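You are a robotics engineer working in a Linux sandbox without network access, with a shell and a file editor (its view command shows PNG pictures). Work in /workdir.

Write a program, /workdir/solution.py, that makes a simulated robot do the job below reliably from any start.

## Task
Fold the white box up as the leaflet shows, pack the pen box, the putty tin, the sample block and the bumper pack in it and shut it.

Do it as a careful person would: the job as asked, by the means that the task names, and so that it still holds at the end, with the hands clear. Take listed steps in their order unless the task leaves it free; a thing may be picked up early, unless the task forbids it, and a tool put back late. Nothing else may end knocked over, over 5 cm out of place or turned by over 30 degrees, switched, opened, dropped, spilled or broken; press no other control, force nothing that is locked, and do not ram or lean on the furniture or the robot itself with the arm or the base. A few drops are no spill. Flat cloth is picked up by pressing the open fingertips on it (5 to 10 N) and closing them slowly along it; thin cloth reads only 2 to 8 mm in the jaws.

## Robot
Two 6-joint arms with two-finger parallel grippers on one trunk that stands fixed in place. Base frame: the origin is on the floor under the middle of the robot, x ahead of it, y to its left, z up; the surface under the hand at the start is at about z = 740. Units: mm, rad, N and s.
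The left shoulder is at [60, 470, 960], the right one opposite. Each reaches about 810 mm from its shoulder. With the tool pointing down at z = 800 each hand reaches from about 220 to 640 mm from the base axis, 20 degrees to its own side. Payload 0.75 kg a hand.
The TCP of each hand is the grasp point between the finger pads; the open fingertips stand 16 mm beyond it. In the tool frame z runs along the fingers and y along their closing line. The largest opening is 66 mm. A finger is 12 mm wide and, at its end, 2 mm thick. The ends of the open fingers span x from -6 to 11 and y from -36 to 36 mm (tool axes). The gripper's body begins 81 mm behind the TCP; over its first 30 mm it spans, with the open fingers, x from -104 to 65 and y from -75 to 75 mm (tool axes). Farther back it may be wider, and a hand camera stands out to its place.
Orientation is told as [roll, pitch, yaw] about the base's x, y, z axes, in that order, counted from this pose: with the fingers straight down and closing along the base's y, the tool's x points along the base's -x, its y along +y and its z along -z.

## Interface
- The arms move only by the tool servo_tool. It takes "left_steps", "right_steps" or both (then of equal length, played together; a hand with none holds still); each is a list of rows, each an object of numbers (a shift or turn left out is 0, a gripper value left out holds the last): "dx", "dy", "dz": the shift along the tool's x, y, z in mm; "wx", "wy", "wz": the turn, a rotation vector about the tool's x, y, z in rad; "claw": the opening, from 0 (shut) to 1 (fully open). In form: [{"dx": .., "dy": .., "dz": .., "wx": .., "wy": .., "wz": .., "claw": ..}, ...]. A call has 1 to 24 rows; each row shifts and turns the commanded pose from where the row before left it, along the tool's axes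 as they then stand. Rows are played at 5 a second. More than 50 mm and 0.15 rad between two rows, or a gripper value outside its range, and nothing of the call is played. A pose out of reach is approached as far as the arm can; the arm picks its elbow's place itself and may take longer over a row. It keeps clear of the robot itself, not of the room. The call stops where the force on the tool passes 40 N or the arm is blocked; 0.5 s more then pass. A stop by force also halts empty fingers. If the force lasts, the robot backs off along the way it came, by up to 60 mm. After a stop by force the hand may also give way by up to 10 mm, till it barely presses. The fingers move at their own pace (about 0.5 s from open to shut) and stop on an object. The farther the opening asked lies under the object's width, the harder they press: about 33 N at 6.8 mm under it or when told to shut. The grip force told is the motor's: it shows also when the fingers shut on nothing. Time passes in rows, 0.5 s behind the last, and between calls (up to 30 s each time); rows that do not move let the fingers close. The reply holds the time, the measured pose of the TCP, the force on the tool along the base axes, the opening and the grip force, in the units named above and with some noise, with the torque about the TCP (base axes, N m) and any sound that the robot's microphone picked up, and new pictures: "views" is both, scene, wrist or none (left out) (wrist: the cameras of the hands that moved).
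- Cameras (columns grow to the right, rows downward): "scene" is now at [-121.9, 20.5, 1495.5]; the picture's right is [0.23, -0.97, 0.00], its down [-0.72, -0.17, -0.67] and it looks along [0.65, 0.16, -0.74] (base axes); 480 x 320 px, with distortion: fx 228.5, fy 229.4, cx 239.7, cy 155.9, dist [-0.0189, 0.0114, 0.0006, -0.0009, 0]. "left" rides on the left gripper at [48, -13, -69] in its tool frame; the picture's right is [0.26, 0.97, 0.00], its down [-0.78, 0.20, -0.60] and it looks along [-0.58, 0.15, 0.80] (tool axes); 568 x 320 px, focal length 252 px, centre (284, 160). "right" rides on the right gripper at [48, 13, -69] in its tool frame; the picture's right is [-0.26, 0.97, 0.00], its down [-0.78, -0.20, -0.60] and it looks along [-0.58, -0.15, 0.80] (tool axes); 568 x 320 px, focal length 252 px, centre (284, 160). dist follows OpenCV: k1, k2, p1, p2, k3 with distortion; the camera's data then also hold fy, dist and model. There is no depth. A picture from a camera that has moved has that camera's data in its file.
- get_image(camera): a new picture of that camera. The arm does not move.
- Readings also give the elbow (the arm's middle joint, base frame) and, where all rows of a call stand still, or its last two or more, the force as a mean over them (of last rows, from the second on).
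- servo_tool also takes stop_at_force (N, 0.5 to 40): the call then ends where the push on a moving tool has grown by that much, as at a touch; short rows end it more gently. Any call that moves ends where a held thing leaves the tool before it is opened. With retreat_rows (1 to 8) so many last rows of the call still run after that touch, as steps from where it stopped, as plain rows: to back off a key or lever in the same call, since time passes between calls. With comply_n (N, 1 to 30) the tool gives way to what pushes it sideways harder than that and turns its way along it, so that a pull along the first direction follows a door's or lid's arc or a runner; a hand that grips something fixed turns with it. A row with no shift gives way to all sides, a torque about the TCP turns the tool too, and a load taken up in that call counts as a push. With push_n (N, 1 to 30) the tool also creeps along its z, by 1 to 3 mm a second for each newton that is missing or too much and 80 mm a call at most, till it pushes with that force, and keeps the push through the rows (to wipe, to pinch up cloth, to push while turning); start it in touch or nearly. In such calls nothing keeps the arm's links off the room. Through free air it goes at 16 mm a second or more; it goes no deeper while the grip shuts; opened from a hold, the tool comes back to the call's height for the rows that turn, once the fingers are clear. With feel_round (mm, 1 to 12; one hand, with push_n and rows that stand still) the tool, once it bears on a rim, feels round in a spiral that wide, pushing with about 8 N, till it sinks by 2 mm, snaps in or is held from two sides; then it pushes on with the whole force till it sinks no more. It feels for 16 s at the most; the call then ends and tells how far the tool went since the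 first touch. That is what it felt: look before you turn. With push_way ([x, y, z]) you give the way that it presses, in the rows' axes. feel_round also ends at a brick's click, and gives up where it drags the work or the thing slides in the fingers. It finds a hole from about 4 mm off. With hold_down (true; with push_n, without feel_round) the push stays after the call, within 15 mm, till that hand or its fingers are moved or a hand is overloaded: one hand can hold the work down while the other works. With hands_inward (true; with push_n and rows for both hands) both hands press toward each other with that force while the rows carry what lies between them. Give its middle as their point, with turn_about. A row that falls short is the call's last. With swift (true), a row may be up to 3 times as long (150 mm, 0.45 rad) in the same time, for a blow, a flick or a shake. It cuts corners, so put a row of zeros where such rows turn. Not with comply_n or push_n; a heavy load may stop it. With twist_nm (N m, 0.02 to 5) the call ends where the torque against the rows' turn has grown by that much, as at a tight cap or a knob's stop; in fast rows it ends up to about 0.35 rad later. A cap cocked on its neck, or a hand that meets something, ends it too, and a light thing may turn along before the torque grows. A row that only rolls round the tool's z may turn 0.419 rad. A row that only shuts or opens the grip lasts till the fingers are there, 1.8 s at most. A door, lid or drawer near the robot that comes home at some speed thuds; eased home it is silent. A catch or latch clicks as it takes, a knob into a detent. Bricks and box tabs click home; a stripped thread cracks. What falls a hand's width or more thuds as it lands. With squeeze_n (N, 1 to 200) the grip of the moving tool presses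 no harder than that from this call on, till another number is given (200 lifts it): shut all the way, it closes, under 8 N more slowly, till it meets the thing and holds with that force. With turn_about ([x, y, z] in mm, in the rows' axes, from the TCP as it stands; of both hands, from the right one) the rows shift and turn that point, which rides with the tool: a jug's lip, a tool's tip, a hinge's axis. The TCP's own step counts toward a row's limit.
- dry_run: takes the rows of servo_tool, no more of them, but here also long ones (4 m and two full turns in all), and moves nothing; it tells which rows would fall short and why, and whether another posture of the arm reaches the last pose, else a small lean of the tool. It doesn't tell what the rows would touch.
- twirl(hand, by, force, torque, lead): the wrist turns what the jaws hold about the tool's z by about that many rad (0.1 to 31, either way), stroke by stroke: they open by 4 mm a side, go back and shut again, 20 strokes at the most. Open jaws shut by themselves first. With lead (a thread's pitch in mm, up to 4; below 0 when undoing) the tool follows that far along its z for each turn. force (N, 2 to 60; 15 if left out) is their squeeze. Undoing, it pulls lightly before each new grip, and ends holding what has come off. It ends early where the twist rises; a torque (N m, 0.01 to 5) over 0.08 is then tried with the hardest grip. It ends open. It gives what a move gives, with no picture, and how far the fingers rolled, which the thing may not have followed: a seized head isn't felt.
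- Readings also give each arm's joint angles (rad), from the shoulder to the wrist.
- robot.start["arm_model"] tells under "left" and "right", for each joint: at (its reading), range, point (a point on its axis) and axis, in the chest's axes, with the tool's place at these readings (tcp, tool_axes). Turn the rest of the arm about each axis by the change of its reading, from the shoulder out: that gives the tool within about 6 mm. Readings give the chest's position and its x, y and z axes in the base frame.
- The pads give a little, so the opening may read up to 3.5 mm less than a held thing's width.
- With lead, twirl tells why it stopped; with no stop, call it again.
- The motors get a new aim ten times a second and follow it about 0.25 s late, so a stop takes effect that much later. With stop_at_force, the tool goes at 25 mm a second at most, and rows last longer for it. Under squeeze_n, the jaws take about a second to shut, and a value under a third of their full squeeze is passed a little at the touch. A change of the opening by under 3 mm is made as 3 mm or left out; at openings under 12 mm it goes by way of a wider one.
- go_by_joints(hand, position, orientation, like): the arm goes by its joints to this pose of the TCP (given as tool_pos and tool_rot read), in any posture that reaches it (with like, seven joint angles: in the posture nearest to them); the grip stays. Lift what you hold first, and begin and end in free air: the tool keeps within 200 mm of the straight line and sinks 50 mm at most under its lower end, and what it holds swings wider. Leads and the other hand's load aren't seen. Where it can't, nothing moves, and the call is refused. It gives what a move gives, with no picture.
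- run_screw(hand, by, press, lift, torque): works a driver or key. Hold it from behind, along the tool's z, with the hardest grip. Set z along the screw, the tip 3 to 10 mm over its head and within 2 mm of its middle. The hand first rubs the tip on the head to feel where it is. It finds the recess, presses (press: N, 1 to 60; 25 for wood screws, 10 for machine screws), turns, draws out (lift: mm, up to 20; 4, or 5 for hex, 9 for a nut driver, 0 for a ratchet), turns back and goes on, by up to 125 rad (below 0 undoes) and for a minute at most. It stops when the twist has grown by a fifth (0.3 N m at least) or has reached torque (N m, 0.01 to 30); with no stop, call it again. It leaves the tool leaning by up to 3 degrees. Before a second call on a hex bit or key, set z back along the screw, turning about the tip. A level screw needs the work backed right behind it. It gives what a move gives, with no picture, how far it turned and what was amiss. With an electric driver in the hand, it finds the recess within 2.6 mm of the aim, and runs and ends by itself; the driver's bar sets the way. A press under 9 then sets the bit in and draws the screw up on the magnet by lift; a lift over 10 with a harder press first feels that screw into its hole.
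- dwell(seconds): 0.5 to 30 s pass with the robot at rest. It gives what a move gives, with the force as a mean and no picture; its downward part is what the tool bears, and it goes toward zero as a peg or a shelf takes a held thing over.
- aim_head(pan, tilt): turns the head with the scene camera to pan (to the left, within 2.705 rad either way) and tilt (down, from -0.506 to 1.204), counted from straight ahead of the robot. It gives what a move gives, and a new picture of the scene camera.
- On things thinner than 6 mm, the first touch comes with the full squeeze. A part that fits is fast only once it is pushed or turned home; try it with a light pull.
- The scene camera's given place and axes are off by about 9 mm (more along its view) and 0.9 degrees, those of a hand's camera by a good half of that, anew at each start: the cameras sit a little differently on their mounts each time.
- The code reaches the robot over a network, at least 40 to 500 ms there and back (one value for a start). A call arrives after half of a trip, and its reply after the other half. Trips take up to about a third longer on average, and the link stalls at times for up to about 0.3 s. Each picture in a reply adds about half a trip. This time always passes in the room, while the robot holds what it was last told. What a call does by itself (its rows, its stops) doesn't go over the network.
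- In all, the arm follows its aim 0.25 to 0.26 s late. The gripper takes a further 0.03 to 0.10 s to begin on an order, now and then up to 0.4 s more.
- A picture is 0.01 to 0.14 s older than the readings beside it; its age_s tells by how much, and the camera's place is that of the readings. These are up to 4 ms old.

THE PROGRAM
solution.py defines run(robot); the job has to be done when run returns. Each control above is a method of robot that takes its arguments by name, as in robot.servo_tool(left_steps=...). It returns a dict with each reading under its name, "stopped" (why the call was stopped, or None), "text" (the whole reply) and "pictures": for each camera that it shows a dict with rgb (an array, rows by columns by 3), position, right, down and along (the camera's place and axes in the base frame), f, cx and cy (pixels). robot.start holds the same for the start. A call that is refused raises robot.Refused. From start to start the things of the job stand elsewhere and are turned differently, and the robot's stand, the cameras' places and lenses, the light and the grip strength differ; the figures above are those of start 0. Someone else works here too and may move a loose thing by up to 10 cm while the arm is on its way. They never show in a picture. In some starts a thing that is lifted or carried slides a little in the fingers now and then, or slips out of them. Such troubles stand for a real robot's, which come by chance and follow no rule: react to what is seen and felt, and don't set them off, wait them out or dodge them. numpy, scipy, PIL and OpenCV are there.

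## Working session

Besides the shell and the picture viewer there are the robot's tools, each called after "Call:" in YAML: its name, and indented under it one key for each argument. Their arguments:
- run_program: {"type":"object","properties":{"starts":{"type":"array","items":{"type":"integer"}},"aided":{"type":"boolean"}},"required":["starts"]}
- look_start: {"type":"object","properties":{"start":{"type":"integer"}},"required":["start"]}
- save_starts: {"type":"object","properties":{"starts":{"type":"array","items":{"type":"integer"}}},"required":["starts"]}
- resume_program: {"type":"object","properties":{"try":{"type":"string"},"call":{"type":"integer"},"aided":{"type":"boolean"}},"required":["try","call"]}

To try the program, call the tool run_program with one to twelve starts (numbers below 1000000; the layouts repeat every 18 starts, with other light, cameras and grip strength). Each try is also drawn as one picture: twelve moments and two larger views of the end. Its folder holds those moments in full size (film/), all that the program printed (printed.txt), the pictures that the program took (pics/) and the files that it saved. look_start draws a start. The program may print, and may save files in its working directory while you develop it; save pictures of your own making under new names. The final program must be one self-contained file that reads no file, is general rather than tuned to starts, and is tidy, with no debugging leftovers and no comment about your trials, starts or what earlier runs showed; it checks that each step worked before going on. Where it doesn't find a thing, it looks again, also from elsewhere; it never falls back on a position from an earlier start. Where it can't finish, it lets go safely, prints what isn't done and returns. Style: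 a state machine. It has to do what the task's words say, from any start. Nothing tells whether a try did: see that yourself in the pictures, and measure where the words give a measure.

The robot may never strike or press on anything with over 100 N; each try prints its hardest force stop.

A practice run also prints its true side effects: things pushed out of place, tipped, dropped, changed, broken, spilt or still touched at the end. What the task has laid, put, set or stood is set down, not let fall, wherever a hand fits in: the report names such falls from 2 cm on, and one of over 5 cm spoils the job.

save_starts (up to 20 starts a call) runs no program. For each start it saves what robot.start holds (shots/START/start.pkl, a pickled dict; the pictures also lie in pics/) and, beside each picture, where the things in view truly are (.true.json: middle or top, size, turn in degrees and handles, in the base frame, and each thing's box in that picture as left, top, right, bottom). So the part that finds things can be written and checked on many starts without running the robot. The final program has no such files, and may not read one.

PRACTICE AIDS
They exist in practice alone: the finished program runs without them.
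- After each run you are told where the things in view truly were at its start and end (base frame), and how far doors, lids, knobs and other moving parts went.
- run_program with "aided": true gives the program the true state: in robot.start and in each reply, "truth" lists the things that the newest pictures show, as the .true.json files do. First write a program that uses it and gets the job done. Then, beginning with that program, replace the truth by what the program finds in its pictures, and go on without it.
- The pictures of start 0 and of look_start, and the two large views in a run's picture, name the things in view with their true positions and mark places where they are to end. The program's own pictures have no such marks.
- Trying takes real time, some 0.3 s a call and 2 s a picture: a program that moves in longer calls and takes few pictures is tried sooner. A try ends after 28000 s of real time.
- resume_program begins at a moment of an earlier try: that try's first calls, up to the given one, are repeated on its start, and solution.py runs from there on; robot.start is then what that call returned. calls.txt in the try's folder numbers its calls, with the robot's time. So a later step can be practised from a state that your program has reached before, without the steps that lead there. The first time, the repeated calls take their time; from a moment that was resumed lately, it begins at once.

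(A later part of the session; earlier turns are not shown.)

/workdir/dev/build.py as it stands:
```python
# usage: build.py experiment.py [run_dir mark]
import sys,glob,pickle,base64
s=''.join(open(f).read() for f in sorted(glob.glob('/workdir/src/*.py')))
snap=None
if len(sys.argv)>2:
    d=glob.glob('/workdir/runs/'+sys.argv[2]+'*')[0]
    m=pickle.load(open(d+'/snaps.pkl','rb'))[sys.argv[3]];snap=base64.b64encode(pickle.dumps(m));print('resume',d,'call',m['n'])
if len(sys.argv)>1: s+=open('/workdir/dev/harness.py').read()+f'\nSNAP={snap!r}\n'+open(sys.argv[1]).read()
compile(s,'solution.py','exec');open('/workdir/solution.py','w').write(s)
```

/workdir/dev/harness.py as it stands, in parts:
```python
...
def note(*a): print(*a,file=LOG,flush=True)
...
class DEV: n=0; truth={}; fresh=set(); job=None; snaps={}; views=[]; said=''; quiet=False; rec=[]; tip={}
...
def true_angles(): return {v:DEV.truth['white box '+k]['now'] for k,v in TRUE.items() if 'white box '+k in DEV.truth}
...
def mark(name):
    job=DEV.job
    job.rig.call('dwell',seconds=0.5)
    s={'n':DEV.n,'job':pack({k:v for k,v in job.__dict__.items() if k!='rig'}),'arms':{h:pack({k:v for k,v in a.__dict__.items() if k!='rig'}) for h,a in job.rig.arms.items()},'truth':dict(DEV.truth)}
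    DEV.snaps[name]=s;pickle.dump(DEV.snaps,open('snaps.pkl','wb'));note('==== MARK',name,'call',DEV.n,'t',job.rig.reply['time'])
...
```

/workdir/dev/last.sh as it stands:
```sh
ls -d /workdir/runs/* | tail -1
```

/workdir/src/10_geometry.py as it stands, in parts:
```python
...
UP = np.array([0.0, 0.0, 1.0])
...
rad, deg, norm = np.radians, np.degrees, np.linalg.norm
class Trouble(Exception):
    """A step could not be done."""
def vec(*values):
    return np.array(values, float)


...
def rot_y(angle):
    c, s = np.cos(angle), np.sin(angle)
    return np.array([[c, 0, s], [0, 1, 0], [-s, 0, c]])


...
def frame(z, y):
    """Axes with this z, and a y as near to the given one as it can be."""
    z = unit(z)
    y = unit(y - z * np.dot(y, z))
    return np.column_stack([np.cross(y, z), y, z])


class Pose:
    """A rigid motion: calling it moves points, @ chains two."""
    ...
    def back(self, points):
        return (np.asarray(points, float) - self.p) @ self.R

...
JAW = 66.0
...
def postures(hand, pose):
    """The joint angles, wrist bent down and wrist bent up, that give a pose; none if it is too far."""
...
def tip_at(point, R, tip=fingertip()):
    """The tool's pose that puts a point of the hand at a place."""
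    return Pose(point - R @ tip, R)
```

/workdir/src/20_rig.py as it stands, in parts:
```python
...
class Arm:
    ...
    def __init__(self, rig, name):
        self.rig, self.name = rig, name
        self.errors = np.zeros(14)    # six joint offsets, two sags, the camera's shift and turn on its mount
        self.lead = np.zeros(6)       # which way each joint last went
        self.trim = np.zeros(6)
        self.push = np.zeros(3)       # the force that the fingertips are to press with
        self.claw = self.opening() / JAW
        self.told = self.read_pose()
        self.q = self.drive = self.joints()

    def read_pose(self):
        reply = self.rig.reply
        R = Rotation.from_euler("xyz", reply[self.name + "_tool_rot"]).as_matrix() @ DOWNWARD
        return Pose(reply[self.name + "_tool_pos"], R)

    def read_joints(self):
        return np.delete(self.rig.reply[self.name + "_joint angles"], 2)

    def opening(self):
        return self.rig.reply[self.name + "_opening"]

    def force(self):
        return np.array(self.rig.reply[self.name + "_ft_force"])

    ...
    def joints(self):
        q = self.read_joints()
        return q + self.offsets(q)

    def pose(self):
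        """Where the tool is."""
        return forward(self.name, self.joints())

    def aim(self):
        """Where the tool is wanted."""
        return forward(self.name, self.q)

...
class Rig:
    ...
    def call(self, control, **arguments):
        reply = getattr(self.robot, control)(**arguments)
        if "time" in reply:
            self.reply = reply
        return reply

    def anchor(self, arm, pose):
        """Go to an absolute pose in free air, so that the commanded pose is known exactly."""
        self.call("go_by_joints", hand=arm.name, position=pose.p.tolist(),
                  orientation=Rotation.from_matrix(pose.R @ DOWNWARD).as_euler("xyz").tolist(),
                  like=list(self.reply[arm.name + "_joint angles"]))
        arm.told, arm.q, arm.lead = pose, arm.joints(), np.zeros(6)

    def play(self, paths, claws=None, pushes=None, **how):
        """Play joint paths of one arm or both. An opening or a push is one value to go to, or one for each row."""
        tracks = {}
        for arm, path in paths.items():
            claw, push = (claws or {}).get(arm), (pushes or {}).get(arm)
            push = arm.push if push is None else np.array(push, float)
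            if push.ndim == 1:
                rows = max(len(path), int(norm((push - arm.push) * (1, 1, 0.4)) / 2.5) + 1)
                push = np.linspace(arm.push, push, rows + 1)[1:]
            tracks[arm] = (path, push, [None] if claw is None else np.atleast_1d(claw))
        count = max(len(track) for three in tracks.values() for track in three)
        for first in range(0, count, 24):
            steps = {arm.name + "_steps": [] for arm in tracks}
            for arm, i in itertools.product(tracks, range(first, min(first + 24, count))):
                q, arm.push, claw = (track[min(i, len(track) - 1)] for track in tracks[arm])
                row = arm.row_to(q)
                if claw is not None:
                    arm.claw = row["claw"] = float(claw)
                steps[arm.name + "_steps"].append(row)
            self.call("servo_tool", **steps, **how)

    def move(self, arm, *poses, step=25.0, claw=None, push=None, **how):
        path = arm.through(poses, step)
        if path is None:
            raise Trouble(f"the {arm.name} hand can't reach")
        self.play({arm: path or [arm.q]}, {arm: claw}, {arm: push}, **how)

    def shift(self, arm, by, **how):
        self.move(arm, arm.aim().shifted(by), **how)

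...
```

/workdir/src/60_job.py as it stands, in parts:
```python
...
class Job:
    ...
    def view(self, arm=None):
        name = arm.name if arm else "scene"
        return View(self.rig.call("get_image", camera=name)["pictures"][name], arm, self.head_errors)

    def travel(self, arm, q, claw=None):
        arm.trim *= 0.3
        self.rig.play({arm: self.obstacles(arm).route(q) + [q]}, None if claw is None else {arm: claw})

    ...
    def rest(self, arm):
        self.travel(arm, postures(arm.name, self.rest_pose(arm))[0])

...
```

```bash
cd /workdir; cat $(dev/last.sh)/log.txt
```

```text
trial 9 20
47 R1 [-114.5 1.1 2.6] e[-2.5 1.1 0.6] F[ 0 0 20] o57.4 g7   [459 -21 741 y3 t0] 
48 R4 [-108.7 1.1 10.9] e[1.4 1.1 0. ] F[-2 -2 19] o48.2 g0   [459 -22 741 y3 t0] 
51 R4 [-111.2 3. 14.5] e[-1.1 3. 3.6] F[-1 0 -1] o65.9 g0   [463 -19 741 y3 t0] 
52 get_image   [463 -19 742 y3 t0] 
53 R3 [-65.6 -0.5 55.6] e[-0.5 -0.5 -0.2] F[-4 -4 1] o66.0 g0   
trial 15 20
58 R1 [-116.2 3.3 2.4] e[-4.3 1.3 0.4] F[-1 1 20] o52.4 g14   [460 -20 741 y3 t0] 
59 R4 [-114.4 4. 11.1] e[-4.4 2. 0.3] F[-7 -7 22] o50.6 g9   [460 -20 741 y3 t0] s-=21
62 R4 [-107.3 3.3 16. ] e[2.7 1.3 5.2] F[-1 0 -1] o65.6 g0   [466 -17 742 y4 t0] s-=5
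64 R3 [-64. 1.5 56.1] e[ 0.9 -0.5 0.2] F[-4 -4 1] o65.6 g0   
```

```bash
cd /workdir
cat > dev/e.py <<'E'
def experiment(job):
    rig,L,R=job.rig,job.left,job.right;B=job.box.pose()
    C=B@Pose((-91.5,0,0))
    def at(tau,o,u=7,z=1.5):
        return C@tip_at(vec(u,0,z),rot_y(rad(tau))@frame(vec(0,.55,-1),vec(-1,0,0)),vec(8.85,-o/2,15.9))
    job.travel(R,postures('right',at(-3,66,z=25))[0],claw=1)
    rig.move(R,at(-3,66),step=8);rig.move(R,push=-24*UP)
    rig.move(R,at(-3,58),claw=.7,squeeze_n=8)
    rig.move(R,at(2,58))
    rig.move(R,claw=.6,squeeze_n=16)
    rig.move(R,*[at(t,57) for t in range(5,41,5)]);job.view();job.view(R)
    rig.move(R,at(40,66),claw=1);job.view()
    rig.move(R,*[at(t,66) for t in range(35,-1,-5)]);job.view();job.view(R)
    rig.move(R,at(0,55),claw=.3)
    rig.move(R,*[at(t,50) for t in range(5,41,5)]);job.view();job.view(R)
    rig.move(R,at(40,60),claw=.9);job.view()
    rig.move(R,*[at(t,60) for t in range(35,-1,-5)]);job.view();job.view(R)
    rig.move(R,at(0,40),claw=.6)
    for t,o in ((10,32),(20,24),(25,16),(30,12)):
        rig.move(R,at(t,o),claw=o/66);job.view()
    job.view(R)
    rig.move(R,at(30,45),claw=45/66);job.view()
    rig.call('dwell',seconds=10);job.view()
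    rig.move(R,at(30,12),claw=12/66);job.view()
    rig.call('dwell',seconds=15);job.view()
    rig.move(R,at(30,45),claw=45/66);job.view()
    rig.move(R,push=0*UP)
    rig.shift(R,B.R@[15,0,65]);job.view();job.view(R)
    rig.call('dwell',seconds=30);job.view()
E
python3 dev/build.py dev/e.py 017 cal
```

```text
resume /workdir/runs/017_start3 call 43
```

Call:
resume_program:
  try: "017_start3"
  call: 43
  aided: true

```text
start 3: the program ran to its end; ended at 222 s after 49 calls; force stops 0; side effects: none; picture: runs/020_start3/film.png
truly, at the start (base frame, mm): white box middle [463.0, -21.0, 741.0], turned 3.0 degrees; pen box middle [423.0, 545.0, 750.0], turned 126.0 degrees; white box inside top [463.0, -20.0, 743.0], turned 3.0 degrees; putty tin middle [298.0, 387.0, 750.0], turned 30.0 degrees; sample block middle [692.0, -318.0, 749.0], turned 151.0 degrees; bumper pack middle [443.0, -331.0, 750.0], turned -142.0 degrees; white box left front ear middle [354.0, -150.0, 741.0], turned to -0.0 degrees (shut 90.0, open 0.0); white box left side middle [347.0, -28.0, 741.0], turned to 0.0 degrees (shut 90.0, open 0.0); white box front wall middle [470.0, -142.0, 741.0], turned to -0.0 degrees (shut 90.0, open 0.0); white box wall top middle [471.0, -170.0, 741.0], turned to -0.0 degrees (shut 90.0, open 0.0); white box inner wall middle [473.0, -198.0, 741.0], turned to 0.0 degrees (shut 90.0, open 0.0); white box left lid wing middle [343.0, 213.0, 741.0], turned to 0.0 degrees (shut 90.0, open 0.0); white box left back ear middle [340.0, 93.0, 741.0], turned to 0.0 degrees (shut 90.0, open 0.0); white box lid middle [449.0, 216.0, 741.0], turned to 0.0 degrees (shut 90.0, open 0.0); white box back wall middle [456.0, 100.0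, 741.0], turned to -0.0 degrees (shut 90.0, open 0.0); white box right front ear middle [586.0, -137.0, 741.0], turned to -0.0 degrees (shut 90.0, open 0.0)
truly, at the end (base frame, mm): white box middle [457.0, -27.0, 742.0], turned 3.0 degrees; pen box middle [423.0, 545.0, 750.0], turned 126.0 degrees; white box inside top [457.0, -26.0, 743.0], turned 3.0 degrees; putty tin middle [298.0, 387.0, 750.0], turned 30.0 degrees; bumper pack middle [443.0, -331.0, 750.0], turned -142.0 degrees; white box left side middle [341.0, -33.0, 742.0], turned to 0.1 degrees (shut 90.0, open 0.0); white box left back ear middle [336.0, 88.0, 742.0], turned to 0.1 degrees (shut 90.0, open 0.0); white box left front ear middle [348.0, -155.0, 742.0], turned to 0.1 degrees (shut 90.0, open 0.0); white box back wall middle [452.0, 94.0, 741.0], turned to -0.0 degrees (shut 90.0, open 0.0); white box front wall middle [463.0, -148.0, 742.0], turned to 0.2 degrees (shut 90.0, open 0.0); white box wall top middle [465.0, -176.0, 742.0], turned to -0.0 degrees (shut 90.0, open 0.0); white box right side middle [574.0, -22.0, 742.0], turned to 0.0 degrees (shut 90.0, open 0.0); white box inner wall middle [466.0, -204.0, 742.0], turned to -0.0 degrees (shut 90.0, open 0.0); white box right back ear middle [567.0, 99.0, 742.0], turned to 0.0 degrees (shut 90.0, open 0.0); white box right front ear middle [579.0, -144.0, 742.0], turned to 0.1 degrees (shut 90.0, open 0.0); white box left lid wing middle [340.0, 208.0, 742.0], turned to 0.0 degrees (shut 90.0, open 0.0)
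truly, parts that move: white box left front ear turns from 90 (shut) to 0 (open) degrees: -0 at the start, -0 to 0.1 on the way, 0.1 at the end; white box left side turns from 90 (shut) to 0 (open) degrees: 0 at the start, 0 to 0.1 on the way, 0.1 at the end; white box front wall turns from 90 (shut) to 0 (open) degrees: -0 at the start, -0 to 0.2 on the way, 0.2 at the end; white box wall top turns from 90 (shut) to 0 (open) degrees: -0 at the start, -0 to -0 on the way, -0 at the end; white box inner wall turns from 90 (shut) to 0 (open) degrees: 0 at the start, 0 to 0 on the way, -0 at the end; white box left lid wing turns from 90 (shut) to 0 (open) degrees: 0 at the start, 0 to 0 on the way, 0 at the end; white box left back ear turns from 90 (shut) to 0 (open) degrees: 0 at the start, 0 to 0.1 on the way, 0.1 at the end; white box lid turns from 90 (shut) to 0 (open) degrees: 0 at the start, -0.1 to 0 on the way, 0 at the end
```

```bash
cd /workdir; cat $(dev/last.sh)/log.txt
```

```text
44 R21 [-118.3 5.4 26. ] e[-0.7 1. 0.3] F[-2 -3 2] o66.0 g0   [463 -21 741 y3 t0] 
45 R3 [-117.7 5.9 3.8] e[-0.2 1.5 1.6] F[-2 -2 3] o66.0 g0   
46 R4 [-118.3 4.9 2.4] e[-0.7 0.5 0.2] F[ 4 3 20] o65.2 g0   
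47 R1 [-118.8 5. 2.2] e[-5.2 0.6 -0.2] F[-2 -1 25] o58.8 g7   [461 -21 741 y3 t0] 
48 R1 [-113.2 5.1 4.8] e[ 0.2 0.6 -0.1] F[-1 1 21] o47.0 g0   [460 -22 741 y3 t0] 
49 R1 [-110.1 3.9 4.7] e[ 3.3 -0.5 -0.2] F[ 2 1 18] o38.6 g0   [459 -23 741 y3 t0] 
50 R8 [-103.6 4. 16.1] e[ 1.1 -0.4 -5.6] F[-6 -5 21] o37.3 g0   
53 R1 [-105.9 8.9 24.6] e[2.3 4.5 0. ] F[ 3 4 14] o64.1 g0   
55 R8 [-118.1 3.4 3.3] e[-0.6 -1.1 -0.6] F[ 5 6 10] o66.0 g0   [458 -26 741 y3 t0] 
58 R1 [-116.3 2.6 3.5] e[-4.3 -1.8 -0.4] F[-7 -6 22] o58.8 g15   [456 -27 741 y3 t0] 
59 R8 [-94.7 3. 10.7] e[ 7.4 -1.5 -8.7] F[-2 -1 18] o18.1 g0   [454 -28 741 y3 t0] 
62 R1 [-99.7 8.1 22.4] e[ 6.2 3.7 -0.3] F[ 4 5 13] o57.4 g0   
64 R8 [-113. 1.7 4.1] e[ 1.5 -2.7 0.2] F[ 6 5 11] o59.2 g1   [452 -32 741 y3 t0] 
67 R1 [-106.4 2.2 4.2] e[-1.9 -2.3 0.3] F[-5 -6 24] o39.7 g0   
68 R2 [-101.5 2.4 6.6] e[-1.6 -2. -0.1] F[-8 -7 23] o30.1 g0   
70 R2 [-96.9 2.3 7.6] e[-1.9 -2.1 -0.2] F[-9 -8 25] o21.4 g0   
72 R1 [-92.4 2.8 7.1] e[-1.6 -1.7 0. ] F[-10 -10 27] o13.0 g0   [451 -32 741 y3 t0] 
74 R1 [-90.8 3.2 6.5] e[-2.3 -1.2 -0.1] F[-11 -11 28] o12.4 g0   [452 -31 741 y3 t0] 
77 R1 [-97.7 7.1 15.3] e[5.1 2.7 0.4] F[ 4 5 12] o44.5 g0   [458 -27 741 y3 t0] 
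81 R1 [-87.3 5.7 7.3] e[1.1 1.3 0.7] F[-6 -4 24] o10.9 g0   [455 -28 741 y3 t0] 
83 dwell   [456 -28 741 y3 t0] 
85 R1 [-97.1 7.8 14.5] e[ 5.7 3.3 -0.4] F[ 6 5 12] o44.4 g0   [460 -26 741 y3 t0] 
87 R4 [-103. 6.2 18.7] e[-0.3 1.8 3.8] F[-1 -1 -2] o45.0 g0   [457 -27 742 y3 t0] 
88 R3 [-87.1 4. 80.7] e[ 0.7 -0.4 0.9] F[ 2 2 -1] o45.0 g0   
```

```bash
cd /workdir; sed -i 's/JOINT_STIFFNESS = .*/JOINT_STIFFNESS = vec(43, 265, 227, 78, 37, 10.4)/' src/20_rig.py; python3 - <<'E'
s=open('dev/e.py').read()
a=s.index("    rig.move(R,at(-3,66)");b=s.index("    rig.move(R,at(40,66)")
s=s[:a]+'''    rig.move(R,at(-2.2,66),step=8);rig.move(R,push=-20*UP)
    rig.move(R,at(-2.2,57),claw=.65,squeeze_n=14)
    rig.move(R,*[at(t,57) for t in (-1.5,-1,-.5,0,1,2)])
    rig.move(R,*[at(t,56) for t in range(5,41,5)]);job.view();job.view(R)
    if true_angles()['side-']<20: return
'''+s[b:]
open('dev/e.py','w').write(s)
E
python3 dev/build.py dev/e.py 017 cal
```

```text
resume /workdir/runs/017_start3 call 43
```

Call:
resume_program:
  try: "017_start3"
  call: 43
  aided: true

```text
start 3: the program ran to its end; ended at 127 s after 8 calls; force stops 0; side effects: kit box is still touched; picture: runs/021_start3/film.png
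truly, at the start (base frame, mm): white box middle [463.0, -21.0, 741.0], turned 3.0 degrees; pen box middle [423.0, 545.0, 750.0], turned 126.0 degrees; white box inside top [463.0, -20.0, 743.0], turned 3.0 degrees; putty tin middle [298.0, 387.0, 750.0], turned 30.0 degrees; sample block middle [692.0, -318.0, 749.0], turned 151.0 degrees; bumper pack middle [443.0, -331.0, 750.0], turned -142.0 degrees; white box left front ear middle [354.0, -150.0, 741.0], turned to -0.0 degrees (shut 90.0, open 0.0); white box left side middle [347.0, -28.0, 741.0], turned to 0.0 degrees (shut 90.0, open 0.0); white box front wall middle [470.0, -142.0, 741.0], turned to -0.0 degrees (shut 90.0, open 0.0); white box wall top middle [471.0, -170.0, 741.0], turned to -0.0 degrees (shut 90.0, open 0.0); white box inner wall middle [473.0, -198.0, 741.0], turned to 0.0 degrees (shut 90.0, open 0.0); white box left lid wing middle [343.0, 213.0, 741.0], turned to 0.0 degrees (shut 90.0, open 0.0); white box left back ear middle [340.0, 93.0, 741.0], turned to 0.0 degrees (shut 90.0, open 0.0); white box lid middle [449.0, 216.0, 741.0], turned to 0.0 degrees (shut 90.0, open 0.0); white box back wall middle [456.0, 100.0, 741.0], turned to -0.0 degrees (shut 90.0, open 0.0); white box right front ear middle [586.0, -137.0, 741.0], turned to -0.0 degrees (shut 90.0, open 0.0)
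truly, at the end (base frame, mm): white box middle [463.0, -22.0, 741.0], turned 3.0 degrees; pen box middle [423.0, 545.0, 750.0], turned 126.0 degrees; white box inside top [462.0, -20.0, 743.0], turned 3.0 degrees; putty tin middle [298.0, 387.0, 750.0], turned 30.0 degrees; sample block middle [692.0, -318.0, 749.0], turned 151.0 degrees; bumper pack middle [443.0, -331.0, 750.0], turned -142.0 degrees; white box left side middle [347.0, -28.0, 744.0], turned to 6.9 degrees (shut 90.0, open 0.0); white box left back ear middle [341.0, 93.0, 744.0], turned to 0.1 degrees (shut 90.0, open 0.0); white box left front ear middle [353.0, -150.0, 744.0], turned to 0.0 degrees (shut 90.0, open 0.0); white box front wall middle [469.0, -143.0, 742.0], turned to 0.0 degrees (shut 90.0, open 0.0); white box back wall middle [456.0, 100.0, 742.0], turned to 0.0 degrees (shut 90.0, open 0.0); white box wall top middle [471.0, -170.0, 742.0], turned to -0.0 degrees (shut 90.0, open 0.0); white box inner wall middle [472.0, -198.0, 742.0], turned to -0.0 degrees (shut 90.0, open 0.0); white box right side middle [579.0, -15.0, 742.0], turned to -0.0 degrees (shut 90.0, open 0.0); white box left lid wing middle [344.0, 213.0, 742.0], turned to 0.0 degrees (shut 90.0, open 0.0); white box right back ear middle [572.0, 105.0, 742.0], turned to 0.0 degrees (shut 90.0, open 0.0)
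truly, parts that move: white box left front ear turns from 90 (shut) to 0 (open) degrees: -0 at the start, -0 to -0 on the way, 0 at the end; white box left side turns from 90 (shut) to 0 (open) degrees: 0 at the start, 0 to 6.9 on the way, 6.9 at the end; white box front wall turns from 90 (shut) to 0 (open) degrees: -0 at the start, -0 to -0 on the way, 0 at the end; white box wall top turns from 90 (shut) to 0 (open) degrees: -0 at the start, -0 to -0 on the way, -0 at the end; white box inner wall turns from 90 (shut) to 0 (open) degrees: 0 at the start, 0 to 0 on the way, -0 at the end; white box left lid wing turns from 90 (shut) to 0 (open) degrees: 0 at the start, 0 to 0 on the way, 0 at the end; white box left back ear turns from 90 (shut) to 0 (open) degrees: 0 at the start, 0 to 0.1 on the way, 0.1 at the end; white box lid turns from 90 (shut) to 0 (open) degrees: 0 at the start, 0 to 0 on the way, 0 at the end
```

```bash
cd /workdir; cat $(dev/last.sh)/log.txt
```

```text
44 R21 [-118. 4.5 25.3] e[-0.4 0.1 -0.4] F[-2 -3 2] o66.0 g0   [463 -21 741 y3 t0] 
45 R3 [-117.8 4.3 3.1] e[-0.2 -0.1 0.5] F[-3 -2 3] o66.0 g0   [463 -21 742 y3 t0] 
46 R4 [-117.6 5. 3.2] e[0. 0.6 0.5] F[ 3 5 18] o66.0 g0   [463 -21 741 y3 t0] 
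47 R1 [-114.3 3.7 2.3] e[-1.2 -0.7 -0.5] F[-3 -4 21] o54.2 g12   [461 -22 741 y3 t0] 
48 R6 [-115.6 3.6 3.8] e[-2.7 -0.8 -1.2] F[-3 -3 22] o51.7 g12   [461 -22 741 y3 t0] s-=4
49 R8 [-104.1 5.6 16.5] e[ 0.3 1.2 -4.9] F[-7 -7 22] o39.8 g0   [463 -22 741 y3 t0] s-=7
```

```bash
cd /workdir; python3 - <<'E'
s=open('dev/e.py').read()
a=s.index("    rig.move(R,at(-2.2,66)");b=s.index("    rig.move(R,at(40,66)")
s=s[:a]+'''    rig.move(R,at(-2.6,66),step=8);rig.move(R,push=-26*UP)
    rig.move(R,at(-2.6,57),claw=.6,squeeze_n=15)
    rig.move(R,*[at(t,54) for t in (-1,3,11,19,27,35,40)],step=50);job.view();job.view(R)
    if true_angles()['side-']<4: return
'''+s[b:]
open('dev/e.py','w').write(s)
E
python3 dev/build.py dev/e.py 017 cal
```

```text
resume /workdir/runs/017_start3 call 43
```

Call:
resume_program:
  try: "017_start3"
  call: 43
  aided: true

```text
start 3: the program ran to its end; ended at 218 s after 47 calls; force stops 1, the hardest at 42 N; side effects: none; picture: runs/022_start3/film.png
truly, at the start (base frame, mm): white box middle [463.0, -21.0, 741.0], turned 3.0 degrees; pen box middle [423.0, 545.0, 750.0], turned 126.0 degrees; white box inside top [463.0, -20.0, 743.0], turned 3.0 degrees; putty tin middle [298.0, 387.0, 750.0], turned 30.0 degrees; sample block middle [692.0, -318.0, 749.0], turned 151.0 degrees; bumper pack middle [443.0, -331.0, 750.0], turned -142.0 degrees; white box left front ear middle [354.0, -150.0, 741.0], turned to -0.0 degrees (shut 90.0, open 0.0); white box left side middle [347.0, -28.0, 741.0], turned to 0.0 degrees (shut 90.0, open 0.0); white box front wall middle [470.0, -142.0, 741.0], turned to -0.0 degrees (shut 90.0, open 0.0); white box wall top middle [471.0, -170.0, 741.0], turned to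 -0.0 degrees (shut 90.0, open 0.0); white box inner wall middle [473.0, -198.0, 741.0], turned to 0.0 degrees (shut 90.0, open 0.0); white box left lid wing middle [343.0, 213.0, 741.0], turned to 0.0 degrees (shut 90.0, open 0.0); white box left back ear middle [340.0, 93.0, 741.0], turned to 0.0 degrees (shut 90.0, open 0.0); white box lid middle [449.0, 216.0, 741.0], turned to 0.0 degrees (shut 90.0, open 0.0); white box back wall middle [456.0, 100.0, 741.0], turned to -0.0 degrees (shut 90.0, open 0.0); white box right front ear middle [586.0, -137.0, 741.0], turned to -0.0 degrees (shut 90.0, open 0.0)
truly, at the end (base frame, mm): white box middle [488.0, -18.0, 742.0], turned 0.0 degrees; pen box middle [423.0, 545.0, 750.0], turned 126.0 degrees; white box inside top [488.0, -17.0, 743.0], turned 0.0 degrees; putty tin middle [298.0, 387.0, 750.0], turned 30.0 degrees; sample block middle [692.0, -318.0, 749.0], turned 151.0 degrees; bumper pack middle [443.0, -331.0, 750.0], turned -142.0 degrees; white box left side middle [372.0, -19.0, 744.0], turned to 5.4 degrees (shut 90.0, open 0.0); white box left front ear middle [373.0, -142.0, 744.0], turned to 0.1 degrees (shut 90.0, open 0.0); white box left back ear middle [371.0, 102.0, 744.0], turned to 0.1 degrees (shut 90.0, open 0.0); white box front wall middle [489.0, -140.0, 742.0], turned to 0.4 degrees (shut 90.0, open 0.0); white box back wall middle [487.0, 103.0, 742.0], turned to -0.0 degrees (shut 90.0, open 0.0); white box wall top middle [489.0, -168.0, 742.0], turned to -0.0 degrees (shut 90.0, open 0.0); white box inner wall middle [489.0, -195.0, 742.0], turned to -0.0 degrees (shut 90.0, open 0.0); white box right side middle [604.0, -18.0, 742.0], turned to 0.0 degrees (shut 90.0, open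 0.0); white box right front ear middle [605.0, -140.0, 742.0], turned to 0.0 degrees (shut 90.0, open 0.0); white box right back ear middle [603.0, 103.0, 742.0], turned to 0.0 degrees (shut 90.0, open 0.0)
truly, parts that move: white box left front ear turns from 90 (shut) to 0 (open) degrees: -0 at the start, -0 to 0.1 on the way, 0.1 at the end; white box left side turns from 90 (shut) to 0 (open) degrees: 0 at the start, 0 to 6.5 on the way, 5.4 at the end; white box front wall turns from 90 (shut) to 0 (open) degrees: -0 at the start, -0 to 0.4 on the way, 0.4 at the end; white box wall top turns from 90 (shut) to 0 (open) degrees: -0 at the start, -0 to -0 on the way, -0 at the end; white box inner wall turns from 90 (shut) to 0 (open) degrees: 0 at the start, 0 to 0 on the way, -0 at the end; white box left lid wing turns from 90 (shut) to 0 (open) degrees: 0 at the start, 0 to 0.8 on the way, 0.8 at the end; white box left back ear turns from 90 (shut) to 0 (open) degrees: 0 at the start, 0 to 0.1 on the way, 0.1 at the end; white box lid turns from 90 (shut) to 0 (open) degrees: 0 at the start, 0 to 0 on the way, -0 at the end
```

```bash
cd /workdir; cat $(dev/last.sh)/log.txt
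```

```text
44 R21 [-118.3 5.4 26. ] e[-0.7 1. 0.3] F[-2 -3 2] o66.0 g0   [463 -21 741 y3 t0] 
45 R3 [-117.2 5. 3. ] e[0.3 0.6 0.5] F[-2 -2 2] o66.0 g0   [463 -21 742 y3 t0] 
46 R5 [-116.7 6.1 2.9] e[0.9 1.7 0.4] F[ 5 8 24] o65.0 g0   [463 -22 741 y3 t0] 
47 R1 [-115.4 3.9 2.4] e[-2.3 -0.5 -0.2] F[-2 -2 24] o54.5 g15   [460 -23 741 y3 t0] 
48 R7 [-99.5 5.9 15.4] e[ 4.1 1.4 -5.3] F[-6 -5 26] o35.8 g0   [462 -22 741 y3 t0] s-=6
51 R1 [-103.9 10.2 25.9] e[4.3 5.8 1.3] F[-1 1 4] o64.7 g0 stopped in row 1 (right hand): the force on the tool passed its limit at 42 N (the readings are from after the stop); the commanded pose is now the measured one  [462 -21 741 y3 t0] s-=6
52 get_image   [462 -21 742 y3 t0] s-=6
53 R8 [-120.5 0.3 6.5] e[-3. -4.1 2.6] F[5 3 1] o43.1 g0   [455 -26 742 y3 t0] s-=4
56 R1 [-118.1 1.6 4.3] e[-6.1 -2.9 0.4] F[-1 -2 7] o20.3 g1   [451 -26 742 y2 t0] s-=3
57 R8 [-99.7 7.6 10.8] e[ 2.4 3.2 -8.6] F[-6 -3 5] o19.2 g0   [461 -19 741 y2 t0] s-=5
60 R1 [-101.4 12.2 23.2] e[4.5 7.8 0.6] F[5 4 5] o58.3 g0   [473 -13 741 y3 t0] s-=5
62 R8 [-117.2 1.6 6.4] e[-2.7 -2.8 2.5] F[4 4 2] o59.5 g1   [468 -21 741 y3 t0] s-=5
65 R1 [-115.6 3.4 5.7] e[-11.1 -1.1 1.8] F[-6 -4 11] o43.0 g9   [465 -19 742 y3 t0] s-=6
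66 R2 [-109.4 6.2 7.1] e[-9.5 1.7 0.4] F[-6 -4 10] o31.0 g0   [470 -17 742 y3 t0] s-=2
68 R2 [-100.2 7.9 9.4] e[-5.2 3.5 1.5] F[-7 -6 12] o23.4 g0   [473 -17 742 y1 t0] s-=2
70 R1 [-94.3 9.4 7.7] e[-3.6 4.9 0.7] F[-9 -6 11] o13.8 g0   [474 -16 743 y1 t1] s-=2
72 R1 [-89.9 11.6 7.4] e[-1.4 7.2 0.8] F[-7 -4 12] o10.4 g0   [476 -15 744 y1 t2] s-=2
75 R1 [-95.2 9.5 16.8] e[7.6 5.1 2. ] F[5 4 3] o45.2 g0   [486 -17 741 y1 t0] s-=3
77 dwell   [485 -18 741 y1 t0] s-=3
79 R1 [-83.3 9.6 8. ] e[5.2 5.1 1.4] F[-5 -3 12] o11.2 g0   [485 -16 744 y1 t2] s-=2
81 dwell   [486 -16 744 y1 t2] s-=2
83 R1 [-94.1 7.7 16.4] e[8.7 3.3 1.6] F[6 5 3] o44.8 g0   [489 -18 742 y0 t0] s-=2
85 R5 [-92.8 15.2 42.3] e[ 9.9 10.8 27.4] F[ 0 1 -2] o44.9 g0   [488 -18 742 y0 t0] s-=5
86 R3 [-78.1 10.5 106.6] e[ 9.6 6.1 26.7] F[-2 0 -2] o44.9 g0   
```

```bash
cd /workdir; python3 - <<'E'
s=open('src/20_rig.py').read()
s=s.replace('''            self.call("servo_tool", **steps, **how)
''','''            stopped = self.call("servo_tool", **steps, **how)["stopped"]
            if stopped:
                for arm in tracks:
                    arm.forget(arm.read_pose())
                raise Trouble(stopped)
''')
s=s.replace("        arm.told, arm.q, arm.lead = pose, arm.joints(), np.zeros(6)\n","        arm.forget(pose)\n")
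a=s.index("        self.lead = np.zeros(6)  ");b=s.index("    def read_pose")
s=s[:a]+'''        self.claw = self.opening() / JAW
        self.forget(self.read_pose())

    def forget(self, told):
        """Begin anew from where the arm stands."""
        self.told = told
        self.q = self.drive = self.joints()
        self.lead = np.zeros(6)       # which way each joint last went
        self.trim = np.zeros(6)
        self.push = np.zeros(3)       # the force that the fingertips are to press with

'''+s[b:]
open('src/20_rig.py','w').write(s)
E
cat > dev/e.py <<'E'
def experiment(job):
    rig,L,R=job.rig,job.left,job.right;B=job.box.pose()
    C=B@Pose((-91.5,0,0))
    def at(tau,o,u=7,z=1.5):
        return C@tip_at(vec(u,0,z),rot_y(rad(tau))@frame(vec(0,.55,-1),vec(-1,0,0)),vec(8.85,-o/2,15.9))
    job.travel(R,postures('right',at(-3,66,z=25))[0],claw=1)
    rig.move(R,at(-2.6,66),step=8);rig.move(R,push=-22*UP)
    rig.move(R,at(-2.6,57),claw=.65,squeeze_n=15)
    rig.move(R,*[at(t,54) for t in (-1,3,11,15)],step=50);job.view()
    for t in (18,21,24,27,30):
        rig.move(R,at(t,53));note(rig.reply['right_wrist_torque'])
    rig.move(R,push=0*UP);rig.shift(R,30*UP,claw=1);job.view();job.rest(R)
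    p=B([0,20,0]);Rl=B.R@frame(vec(0,-.6,-1),vec(1,0,0))
    job.travel(L,postures('left',tip_at(p+25*UP,Rl))[0])
    rig.move(L,tip_at(p+4*UP,Rl),step=8);rig.move(L,push=-22*UP);mark('held')
    tip=DEV.tip['right']=vec(8.85,33,15.9);Y=0;t=.6
    Rr=B.R@rot_y(-t)@frame(vec(0,.55,-1),vec(-1,0,0))
    job.travel(R,postures('right',tip_at(B([-152,Y,25]),Rr,tip))[0])
    rig.move(R,tip_at(B([-150,Y,-.5]),Rr,tip),step=8)
    rig.move(R,tip_at(B([-134,Y,-.5]),Rr,tip),step=4);job.view(R)
    for a in (15,25,35,45,55,70,85,100,110):
        c,s=np.cos(rad(a)),np.sin(rad(a))
        rig.move(R,tip_at(B([-91.5-36*c,Y,36*s]),Rr,tip),step=5,push=B.R@(4*vec(s,0,c)));job.view()
        if true_angles()['side-']<a/2-5: break
    job.view(R)
    rig.shift(R,B.R@[-50,0,15],push=0*UP);job.view()
    rig.call('dwell',seconds=10);job.view();job.view(R)
E
python3 dev/build.py dev/e.py 017 cal
```

```text
resume /workdir/runs/017_start3 call 43
```

Call:
resume_program:
  try: "017_start3"
  call: 43
  aided: true

```text
start 3: the program ran to its end; ended at 189 s after 48 calls; force stops 0; side effects: kit box is still touched; picture: runs/023_start3/film.png
truly, at the start (base frame, mm): white box middle [463.0, -21.0, 741.0], turned 3.0 degrees; pen box middle [423.0, 545.0, 750.0], turned 126.0 degrees; white box inside top [463.0, -20.0, 743.0], turned 3.0 degrees; putty tin middle [298.0, 387.0, 750.0], turned 30.0 degrees; sample block middle [692.0, -318.0, 749.0], turned 151.0 degrees; bumper pack middle [443.0, -331.0, 750.0], turned -142.0 degrees; white box left front ear middle [354.0, -150.0, 741.0], turned to -0.0 degrees (shut 90.0, open 0.0); white box left side middle [347.0, -28.0, 741.0], turned to 0.0 degrees (shut 90.0, open 0.0); white box front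 wall middle [470.0, -142.0, 741.0], turned to -0.0 degrees (shut 90.0, open 0.0); white box wall top middle [471.0, -170.0, 741.0], turned to -0.0 degrees (shut 90.0, open 0.0); white box inner wall middle [473.0, -198.0, 741.0], turned to 0.0 degrees (shut 90.0, open 0.0); white box left lid wing middle [343.0, 213.0, 741.0], turned to 0.0 degrees (shut 90.0, open 0.0); white box left back ear middle [340.0, 93.0, 741.0], turned to 0.0 degrees (shut 90.0, open 0.0); white box lid middle [449.0, 216.0, 741.0], turned to 0.0 degrees (shut 90.0, open 0.0); white box back wall middle [456.0, 100.0, 741.0], turned to -0.0 degrees (shut 90.0, open 0.0); white box right front ear middle [586.0, -137.0, 741.0], turned to -0.0 degrees (shut 90.0, open 0.0)
truly, at the end (base frame, mm): white box middle [468.0, -19.0, 741.0], turned 3.0 degrees; pen box middle [423.0, 545.0, 750.0], turned 126.0 degrees; white box inside top [468.0, -17.0, 743.0], turned 3.0 degrees; putty tin middle [298.0, 387.0, 750.0], turned 30.0 degrees; sample block middle [692.0, -318.0, 749.0], turned 151.0 degrees; white box left side middle [363.0, -25.0, 762.0], turned to 57.4 degrees (shut 90.0, open 0.0); white box back wall middle [461.0, 102.0, 741.0], turned to 0.0 degrees (shut 90.0, open 0.0); white box right side middle [584.0, -12.0, 742.0], turned to 0.0 degrees (shut 90.0, open 0.0); white box left back ear middle [357.0, 96.0, 762.0], turned to 0.0 degrees (shut 90.0, open 0.0); white box front wall middle [475.0, -140.0, 742.0], turned to 0.0 degrees (shut 90.0, open 0.0); white box right back ear middle [577.0, 108.0, 742.0], turned to 0.0 degrees (shut 90.0, open 0.0); white box wall top middle [476.0, -168.0, 742.0], turned to -0.0 degrees (shut 90.0, open 0.0); white box right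 front ear middle [591.0, -135.0, 742.0], turned to 0.0 degrees (shut 90.0, open 0.0); white box inner wall middle [478.0, -195.0, 742.0], turned to -0.0 degrees (shut 90.0, open 0.0); white box lid middle [454.0, 218.0, 741.0], turned to -0.0 degrees (shut 90.0, open 0.0); white box left lid wing middle [348.0, 215.0, 742.0], turned to 0.0 degrees (shut 90.0, open 0.0)
truly, parts that move: white box left front ear turns from 90 (shut) to 0 (open) degrees: -0 at the start, -0 to -0 on the way, 0 at the end; white box left side turns from 90 (shut) to 0 (open) degrees: 0 at the start, 0 to 109 on the way, 57.4 at the end; white box front wall turns from 90 (shut) to 0 (open) degrees: -0 at the start, -0 to -0 on the way, 0 at the end; white box wall top turns from 90 (shut) to 0 (open) degrees: -0 at the start, -0 to -0 on the way, -0 at the end; white box inner wall turns from 90 (shut) to 0 (open) degrees: 0 at the start, 0 to 0 on the way, -0 at the end; white box left lid wing turns from 90 (shut) to 0 (open) degrees: 0 at the start, 0 to 0 on the way, 0 at the end; white box left back ear turns from 90 (shut) to 0 (open) degrees: 0 at the start, 0 to 0 on the way, 0 at the end; white box lid turns from 90 (shut) to 0 (open) degrees: 0 at the start, 0 to 0 on the way, -0 at the end
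```

```bash
cd /workdir; cat $(dev/last.sh)/log.txt
```

```text
44 R21 [-118.3 5.4 26. ] e[-0.7 1. 0.3] F[-2 -3 2] o66.0 g0   [463 -21 741 y3 t0] 
45 R3 [-117.2 4.9 2.9] e[0.3 0.5 0.5] F[-2 -2 2] o66.0 g0   [463 -21 742 y3 t0] 
46 R4 [-116.9 5.8 2.5] e[0.7 1.4 0.1] F[ 7 7 18] o65.4 g0   [463 -22 741 y3 t0] 
47 R1 [-115. 4.6 3.4] e[-1.9 0.1 0.7] F[-3 -3 23] o54.4 g15   [460 -23 741 y3 t0] 
48 R4 [-114.1 4.8 10.8] e[-4.1 0.4 -0. ] F[-8 -6 26] o51.4 g13   [460 -23 741 y3 t0] s-=19
50 R1 [-115.2 5.1 11.6] e[-6.3 0.7 -0.4] F[-9 -9 27] o49.1 g12   [460 -23 741 y3 t0] s-=21
[-0.1, -0.61, 0.08]
51 R1 [-113.7 4.8 12.7] e[-5.3 0.3 -0.6] F[-10 -9 26] o49.0 g11   [460 -22 741 y3 t0] s-=24
[-0.09, -0.62, -0.01]
52 R1 [-112.6 5.7 14.1] e[-4.8 1.3 -0.4] F[-11 -10 27] o48.6 g11   [460 -22 741 y3 t0] s-=27
[-0.12, -0.58, -0.06]
53 R1 [-112.7 6.4 14.9] e[-5.7 1.9 -0.8] F[-11 -10 26] o48.4 g10   [461 -22 741 y3 t0] s-=30
[-0.09, -0.54, 0.03]
54 R1 [-111.5 6.9 15.9] e[-5.2 2.5 -1. ] F[-10 -10 27] o48.1 g10   [461 -22 741 y3 t0] s-=33
[-0.01, -0.47, 0.15]
55 R4 [-105.9 3.4 17.7] e[ 0.3 -1. 0.9] F[ 0 -1 -2] o44.3 g0   [466 -21 742 y3 t0] s-=11
56 R2 [-107. 3.2 46. ] e[-0.8 -1.2 -0.9] F[ 3 2 -3] o66.0 g0   [469 -20 742 y3 t0] s-=11
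58 R20 [-189. -447.5 243.6] e[-0.8 0.6 0.7] F[4 0 2] o66.0 g0   [469 -20 742 y3 t0] 
59 L22 [-2.5 17.8 24.2] e[-2.5 -2.2 -0.8] F[-4 5 2] o66.0 g0   [469 -20 742 y3 t0] s-=11
60 L3 [-2.9 17.5 4.3] e[-2.9 -2.5 0.3] F[-5 4 2] o66.0 g0   [469 -20 741 y3 t0] s-=11
61 L4 [-2.4 18.2 4.2] e[-2.4 -1.8 0.2] F[ 3 -4 20] o65.9 g0   [468 -20 741 y3 t0] s-=11
==== MARK held call 62 t 146.7
63 R24 [ -26.7 -107.9 107.7] e[-0.6 0.2 -0.9] F[-2 -2 2] o66.0 g0   
64 R7 [-152.4 -0. 23.2] e[-0.4 0. -1.8] F[-2 -2 2] o66.0 g0   [468 -19 741 y3 t0] s-=11
65 R4 [-150.6 -0.2 -0.1] e[-0.5 -0.2 0.3] F[-3 -5 5] o66.0 g0   
66 R4 [-140.5 4.3 -0.1] e[-6.7 4.8 0.6] F[-6 -4 6] o66.0 g0   
68 R3 [-127. 0.2 9.3] e[-0.9 0.4 0.2] F[-4 -2 -3] o66.0 g0   [468 -19 741 y3 t0] s-=21
70 R2 [-124.5 0.6 14.2] e[-0.6 0.7 -0.7] F[-4 1 -4] o66.0 g0   [468 -19 741 y3 t0] s-=27
71 get_image   [468 -19 741 y3 t0] s-=28
72 R2 [-121.9 -0.4 18.1] e[-1.1 -0.2 -2.4] F[-5 1 -7] o66.0 g0   [468 -19 741 y3 t0] s-=33
74 R2 [-118.4 0.2 24. ] e[-1.5 0.1 -1.3] F[-6 0 -4] o66.0 g0   [468 -19 741 y3 t0] s-=41
75 get_image   [468 -19 741 y3 t0] s-=42
76 R2 [-111.7 -0.4 28.6] e[ 0.2 -0.5 -0.7] F[-5 1 -4] o66.0 g0   [468 -19 741 y3 t0] s-=50
77 get_image   [468 -19 741 y3 t0] s-=51
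78 R2 [-103.6 0.3 33.8] e[0.1 0.2 0.2] F[-8 0 0] o66.0 g0   [468 -19 741 y3 t0] s-=63
80 R2 [-93.4 0.1 37.2] e[1. 0.1 1.6] F[-8 -1 2] o66.0 g0   [468 -19 741 y3 t0] s-=80
82 R2 [-81.9 0.1 37.6] e[ 3.2 -0.3 2.4] F[-6 0 3] o66.0 g0   [468 -19 741 y3 t0] s-=98
84 R2 [-74.7 -1.7 35.6] e[ 4.4 -2.2 2. ] F[-6 0 4] o66.0 g0   [468 -19 741 y3 t0] s-=109
87 R3 [-129.7 1.6 48.4] e[-0.4 1.4 -0.4] F[ 2 4 -3] o66.0 g0   [468 -19 741 y3 t0] s-=57
```

```bash
cd /workdir; cat > dev/e.py <<'E'
def experiment(job):
    rig,L,R=job.rig,job.left,job.right;B=job.box.pose()@Pose((5,1,0))
    tip=DEV.tip['right']=vec(8.85,33,15.9);Y=-50;t=.5
    Rr=B.R@rot_y(-t)@frame(vec(0,.55,-1),vec(-1,0,0))
    DEV.quiet=True
    job.travel(R,postures('right',tip_at(B([-152,Y,25]),Rr,tip))[0])
    rig.move(R,tip_at(B([-150,Y,.5]),Rr,tip),step=8)
    rig.move(R,tip_at(B([-134,Y,.5]),Rr,tip),step=4)
    def go(a0,a1,F=3.5):
        for a in np.linspace(a0,a1,int(abs(a1-a0)/20)+2)[1:]:
            c,s=np.cos(rad(a)),np.sin(rad(a))
            rig.move(R,tip_at(B([-91.5-36*c,Y,36*s]),Rr,tip),step=8,push=B.R@(F*vec(s,0,c)))
        job.view();note(a1,true_angles()['side-'],R.force(),B.back(R.pose()(tip)),R.pose().p-R.aim().p)
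    go(0,85);go(85,20,0)
    go(20,85);rig.call('dwell',seconds=25);job.view();note(true_angles()['side-']);go(85,20,0)
    for a in (120,140,160,175):
        go(20,a);go(a,30,0)
    rig.call('dwell',seconds=30);job.view();note(true_angles()['side-'])
E
python3 dev/build.py dev/e.py 023 held
```

```text
resume /workdir/runs/023_start3 call 62
```

Call:
resume_program:
  try: "023_start3"
  call: 62
  aided: true

```text
start 3: the program ran to its end; ended at 156 s after 3 calls; force stops 0; side effects: kit box is still touched; picture: runs/024_start3/film.png
truly, at the start (base frame, mm): white box middle [463.0, -21.0, 741.0], turned 3.0 degrees; pen box middle [423.0, 545.0, 750.0], turned 126.0 degrees; white box inside top [463.0, -20.0, 743.0], turned 3.0 degrees; putty tin middle [298.0, 387.0, 750.0], turned 30.0 degrees; sample block middle [692.0, -318.0, 749.0], turned 151.0 degrees; bumper pack middle [443.0, -331.0, 750.0], turned -142.0 degrees; white box left front ear middle [354.0, -150.0, 741.0], turned to -0.0 degrees (shut 90.0, open 0.0); white box left side middle [347.0, -28.0, 741.0], turned to 0.0 degrees (shut 90.0, open 0.0); white box front wall middle [470.0, -142.0, 741.0], turned to -0.0 degrees (shut 90.0, open 0.0); white box wall top middle [471.0, -170.0, 741.0], turned to -0.0 degrees (shut 90.0, open 0.0); white box inner wall middle [473.0, -198.0, 741.0], turned to 0.0 degrees (shut 90.0, open 0.0); white box left lid wing middle [343.0, 213.0, 741.0], turned to 0.0 degrees (shut 90.0, open 0.0); white box left back ear middle [340.0, 93.0, 741.0], turned to 0.0 degrees (shut 90.0, open 0.0); white box lid middle [449.0, 216.0, 741.0], turned to 0.0 degrees (shut 90.0, open 0.0); white box back wall middle [456.0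, 100.0, 741.0], turned to -0.0 degrees (shut 90.0, open 0.0); white box right front ear middle [586.0, -137.0, 741.0], turned to -0.0 degrees (shut 90.0, open 0.0)
truly, at the end (base frame, mm): white box middle [468.0, -19.0, 741.0], turned 3.0 degrees; pen box middle [423.0, 545.0, 750.0], turned 126.0 degrees; white box inside top [468.0, -18.0, 743.0], turned 3.0 degrees; putty tin middle [298.0, 387.0, 750.0], turned 30.0 degrees; sample block middle [692.0, -318.0, 749.0], turned 151.0 degrees; white box left side middle [353.0, -26.0, 746.0], turned to 11.2 degrees (shut 90.0, open 0.0); white box back wall middle [461.0, 102.0, 741.0], turned to 0.0 degrees (shut 90.0, open 0.0); white box right side middle [584.0, -13.0, 742.0], turned to 0.0 degrees (shut 90.0, open 0.0); white box front wall middle [475.0, -141.0, 742.0], turned to 0.0 degrees (shut 90.0, open 0.0); white box left back ear middle [346.0, 95.0, 746.0], turned to 0.0 degrees (shut 90.0, open 0.0); white box right back ear middle [577.0, 107.0, 742.0], turned to 0.0 degrees (shut 90.0, open 0.0); white box inner wall middle [478.0, -196.0, 742.0], turned to -0.0 degrees (shut 90.0, open 0.0); white box right front ear middle [591.0, -135.0, 742.0], turned to 0.0 degrees (shut 90.0, open 0.0); white box lid middle [455.0, 217.0, 741.0], turned to -0.0 degrees (shut 90.0, open 0.0); white box left lid wing middle [349.0, 215.0, 742.0], turned to 0.0 degrees (shut 90.0, open 0.0); white box right lid wing middle [561.0, 227.0, 742.0], turned to 0.0 degrees (shut 90.0, open 0.0)
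truly, parts that move: white box left front ear turns from 90 (shut) to 0 (open) degrees: -0 at the start, -0 to -0 on the way, 0 at the end; white box left side turns from 90 (shut) to 0 (open) degrees: 0 at the start, 0 to 32.7 on the way, 11.2 at the end; white box front wall turns from 90 (shut) to 0 (open) degrees: -0 at the start, -0 to -0 on the way, 0 at the end; white box wall top turns from 90 (shut) to 0 (open) degrees: -0 at the start, -0 to -0 on the way, -0 at the end; white box inner wall turns from 90 (shut) to 0 (open) degrees: 0 at the start, 0 to 0 on the way, -0 at the end; white box left lid wing turns from 90 (shut) to 0 (open) degrees: 0 at the start, 0 to 0 on the way, 0 at the end; white box left back ear turns from 90 (shut) to 0 (open) degrees: 0 at the start, 0 to 0 on the way, 0 at the end; white box lid turns from 90 (shut) to 0 (open) degrees: 0 at the start, 0 to 0 on the way, -0 at the end
```

```bash
cd /workdir; cat $(dev/last.sh)/log.txt
```

```text
Traceback (most recent call last):
  File "solution.py", line 870, in run
    try: experiment(job)
         ~~~~~~~~~~^^^^^
  File "solution.py", line 882, in experiment
    rig.move(R,tip_at(B([-134,Y,.5]),Rr,tip),step=4)
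    ~~~~~~~~^^^^^^^^^^^^^^^^^^^^^^^^^^^^^^^^^^^^^^^^
  File "solution.py", line 303, in move
    raise Trouble(f"the {arm.name} hand can't reach")
<run_path>.Trouble: the right hand can't reach
```

```bash
cd /workdir; sed -i 's/Y=-50;t=.5/Y=-45;t=.45/; s/frame(vec(0,.55,-1)/frame(vec(0,.25,-1)/' dev/e.py; python3 dev/build.py dev/e.py 023 held
```

```text
resume /workdir/runs/023_start3 call 62
```

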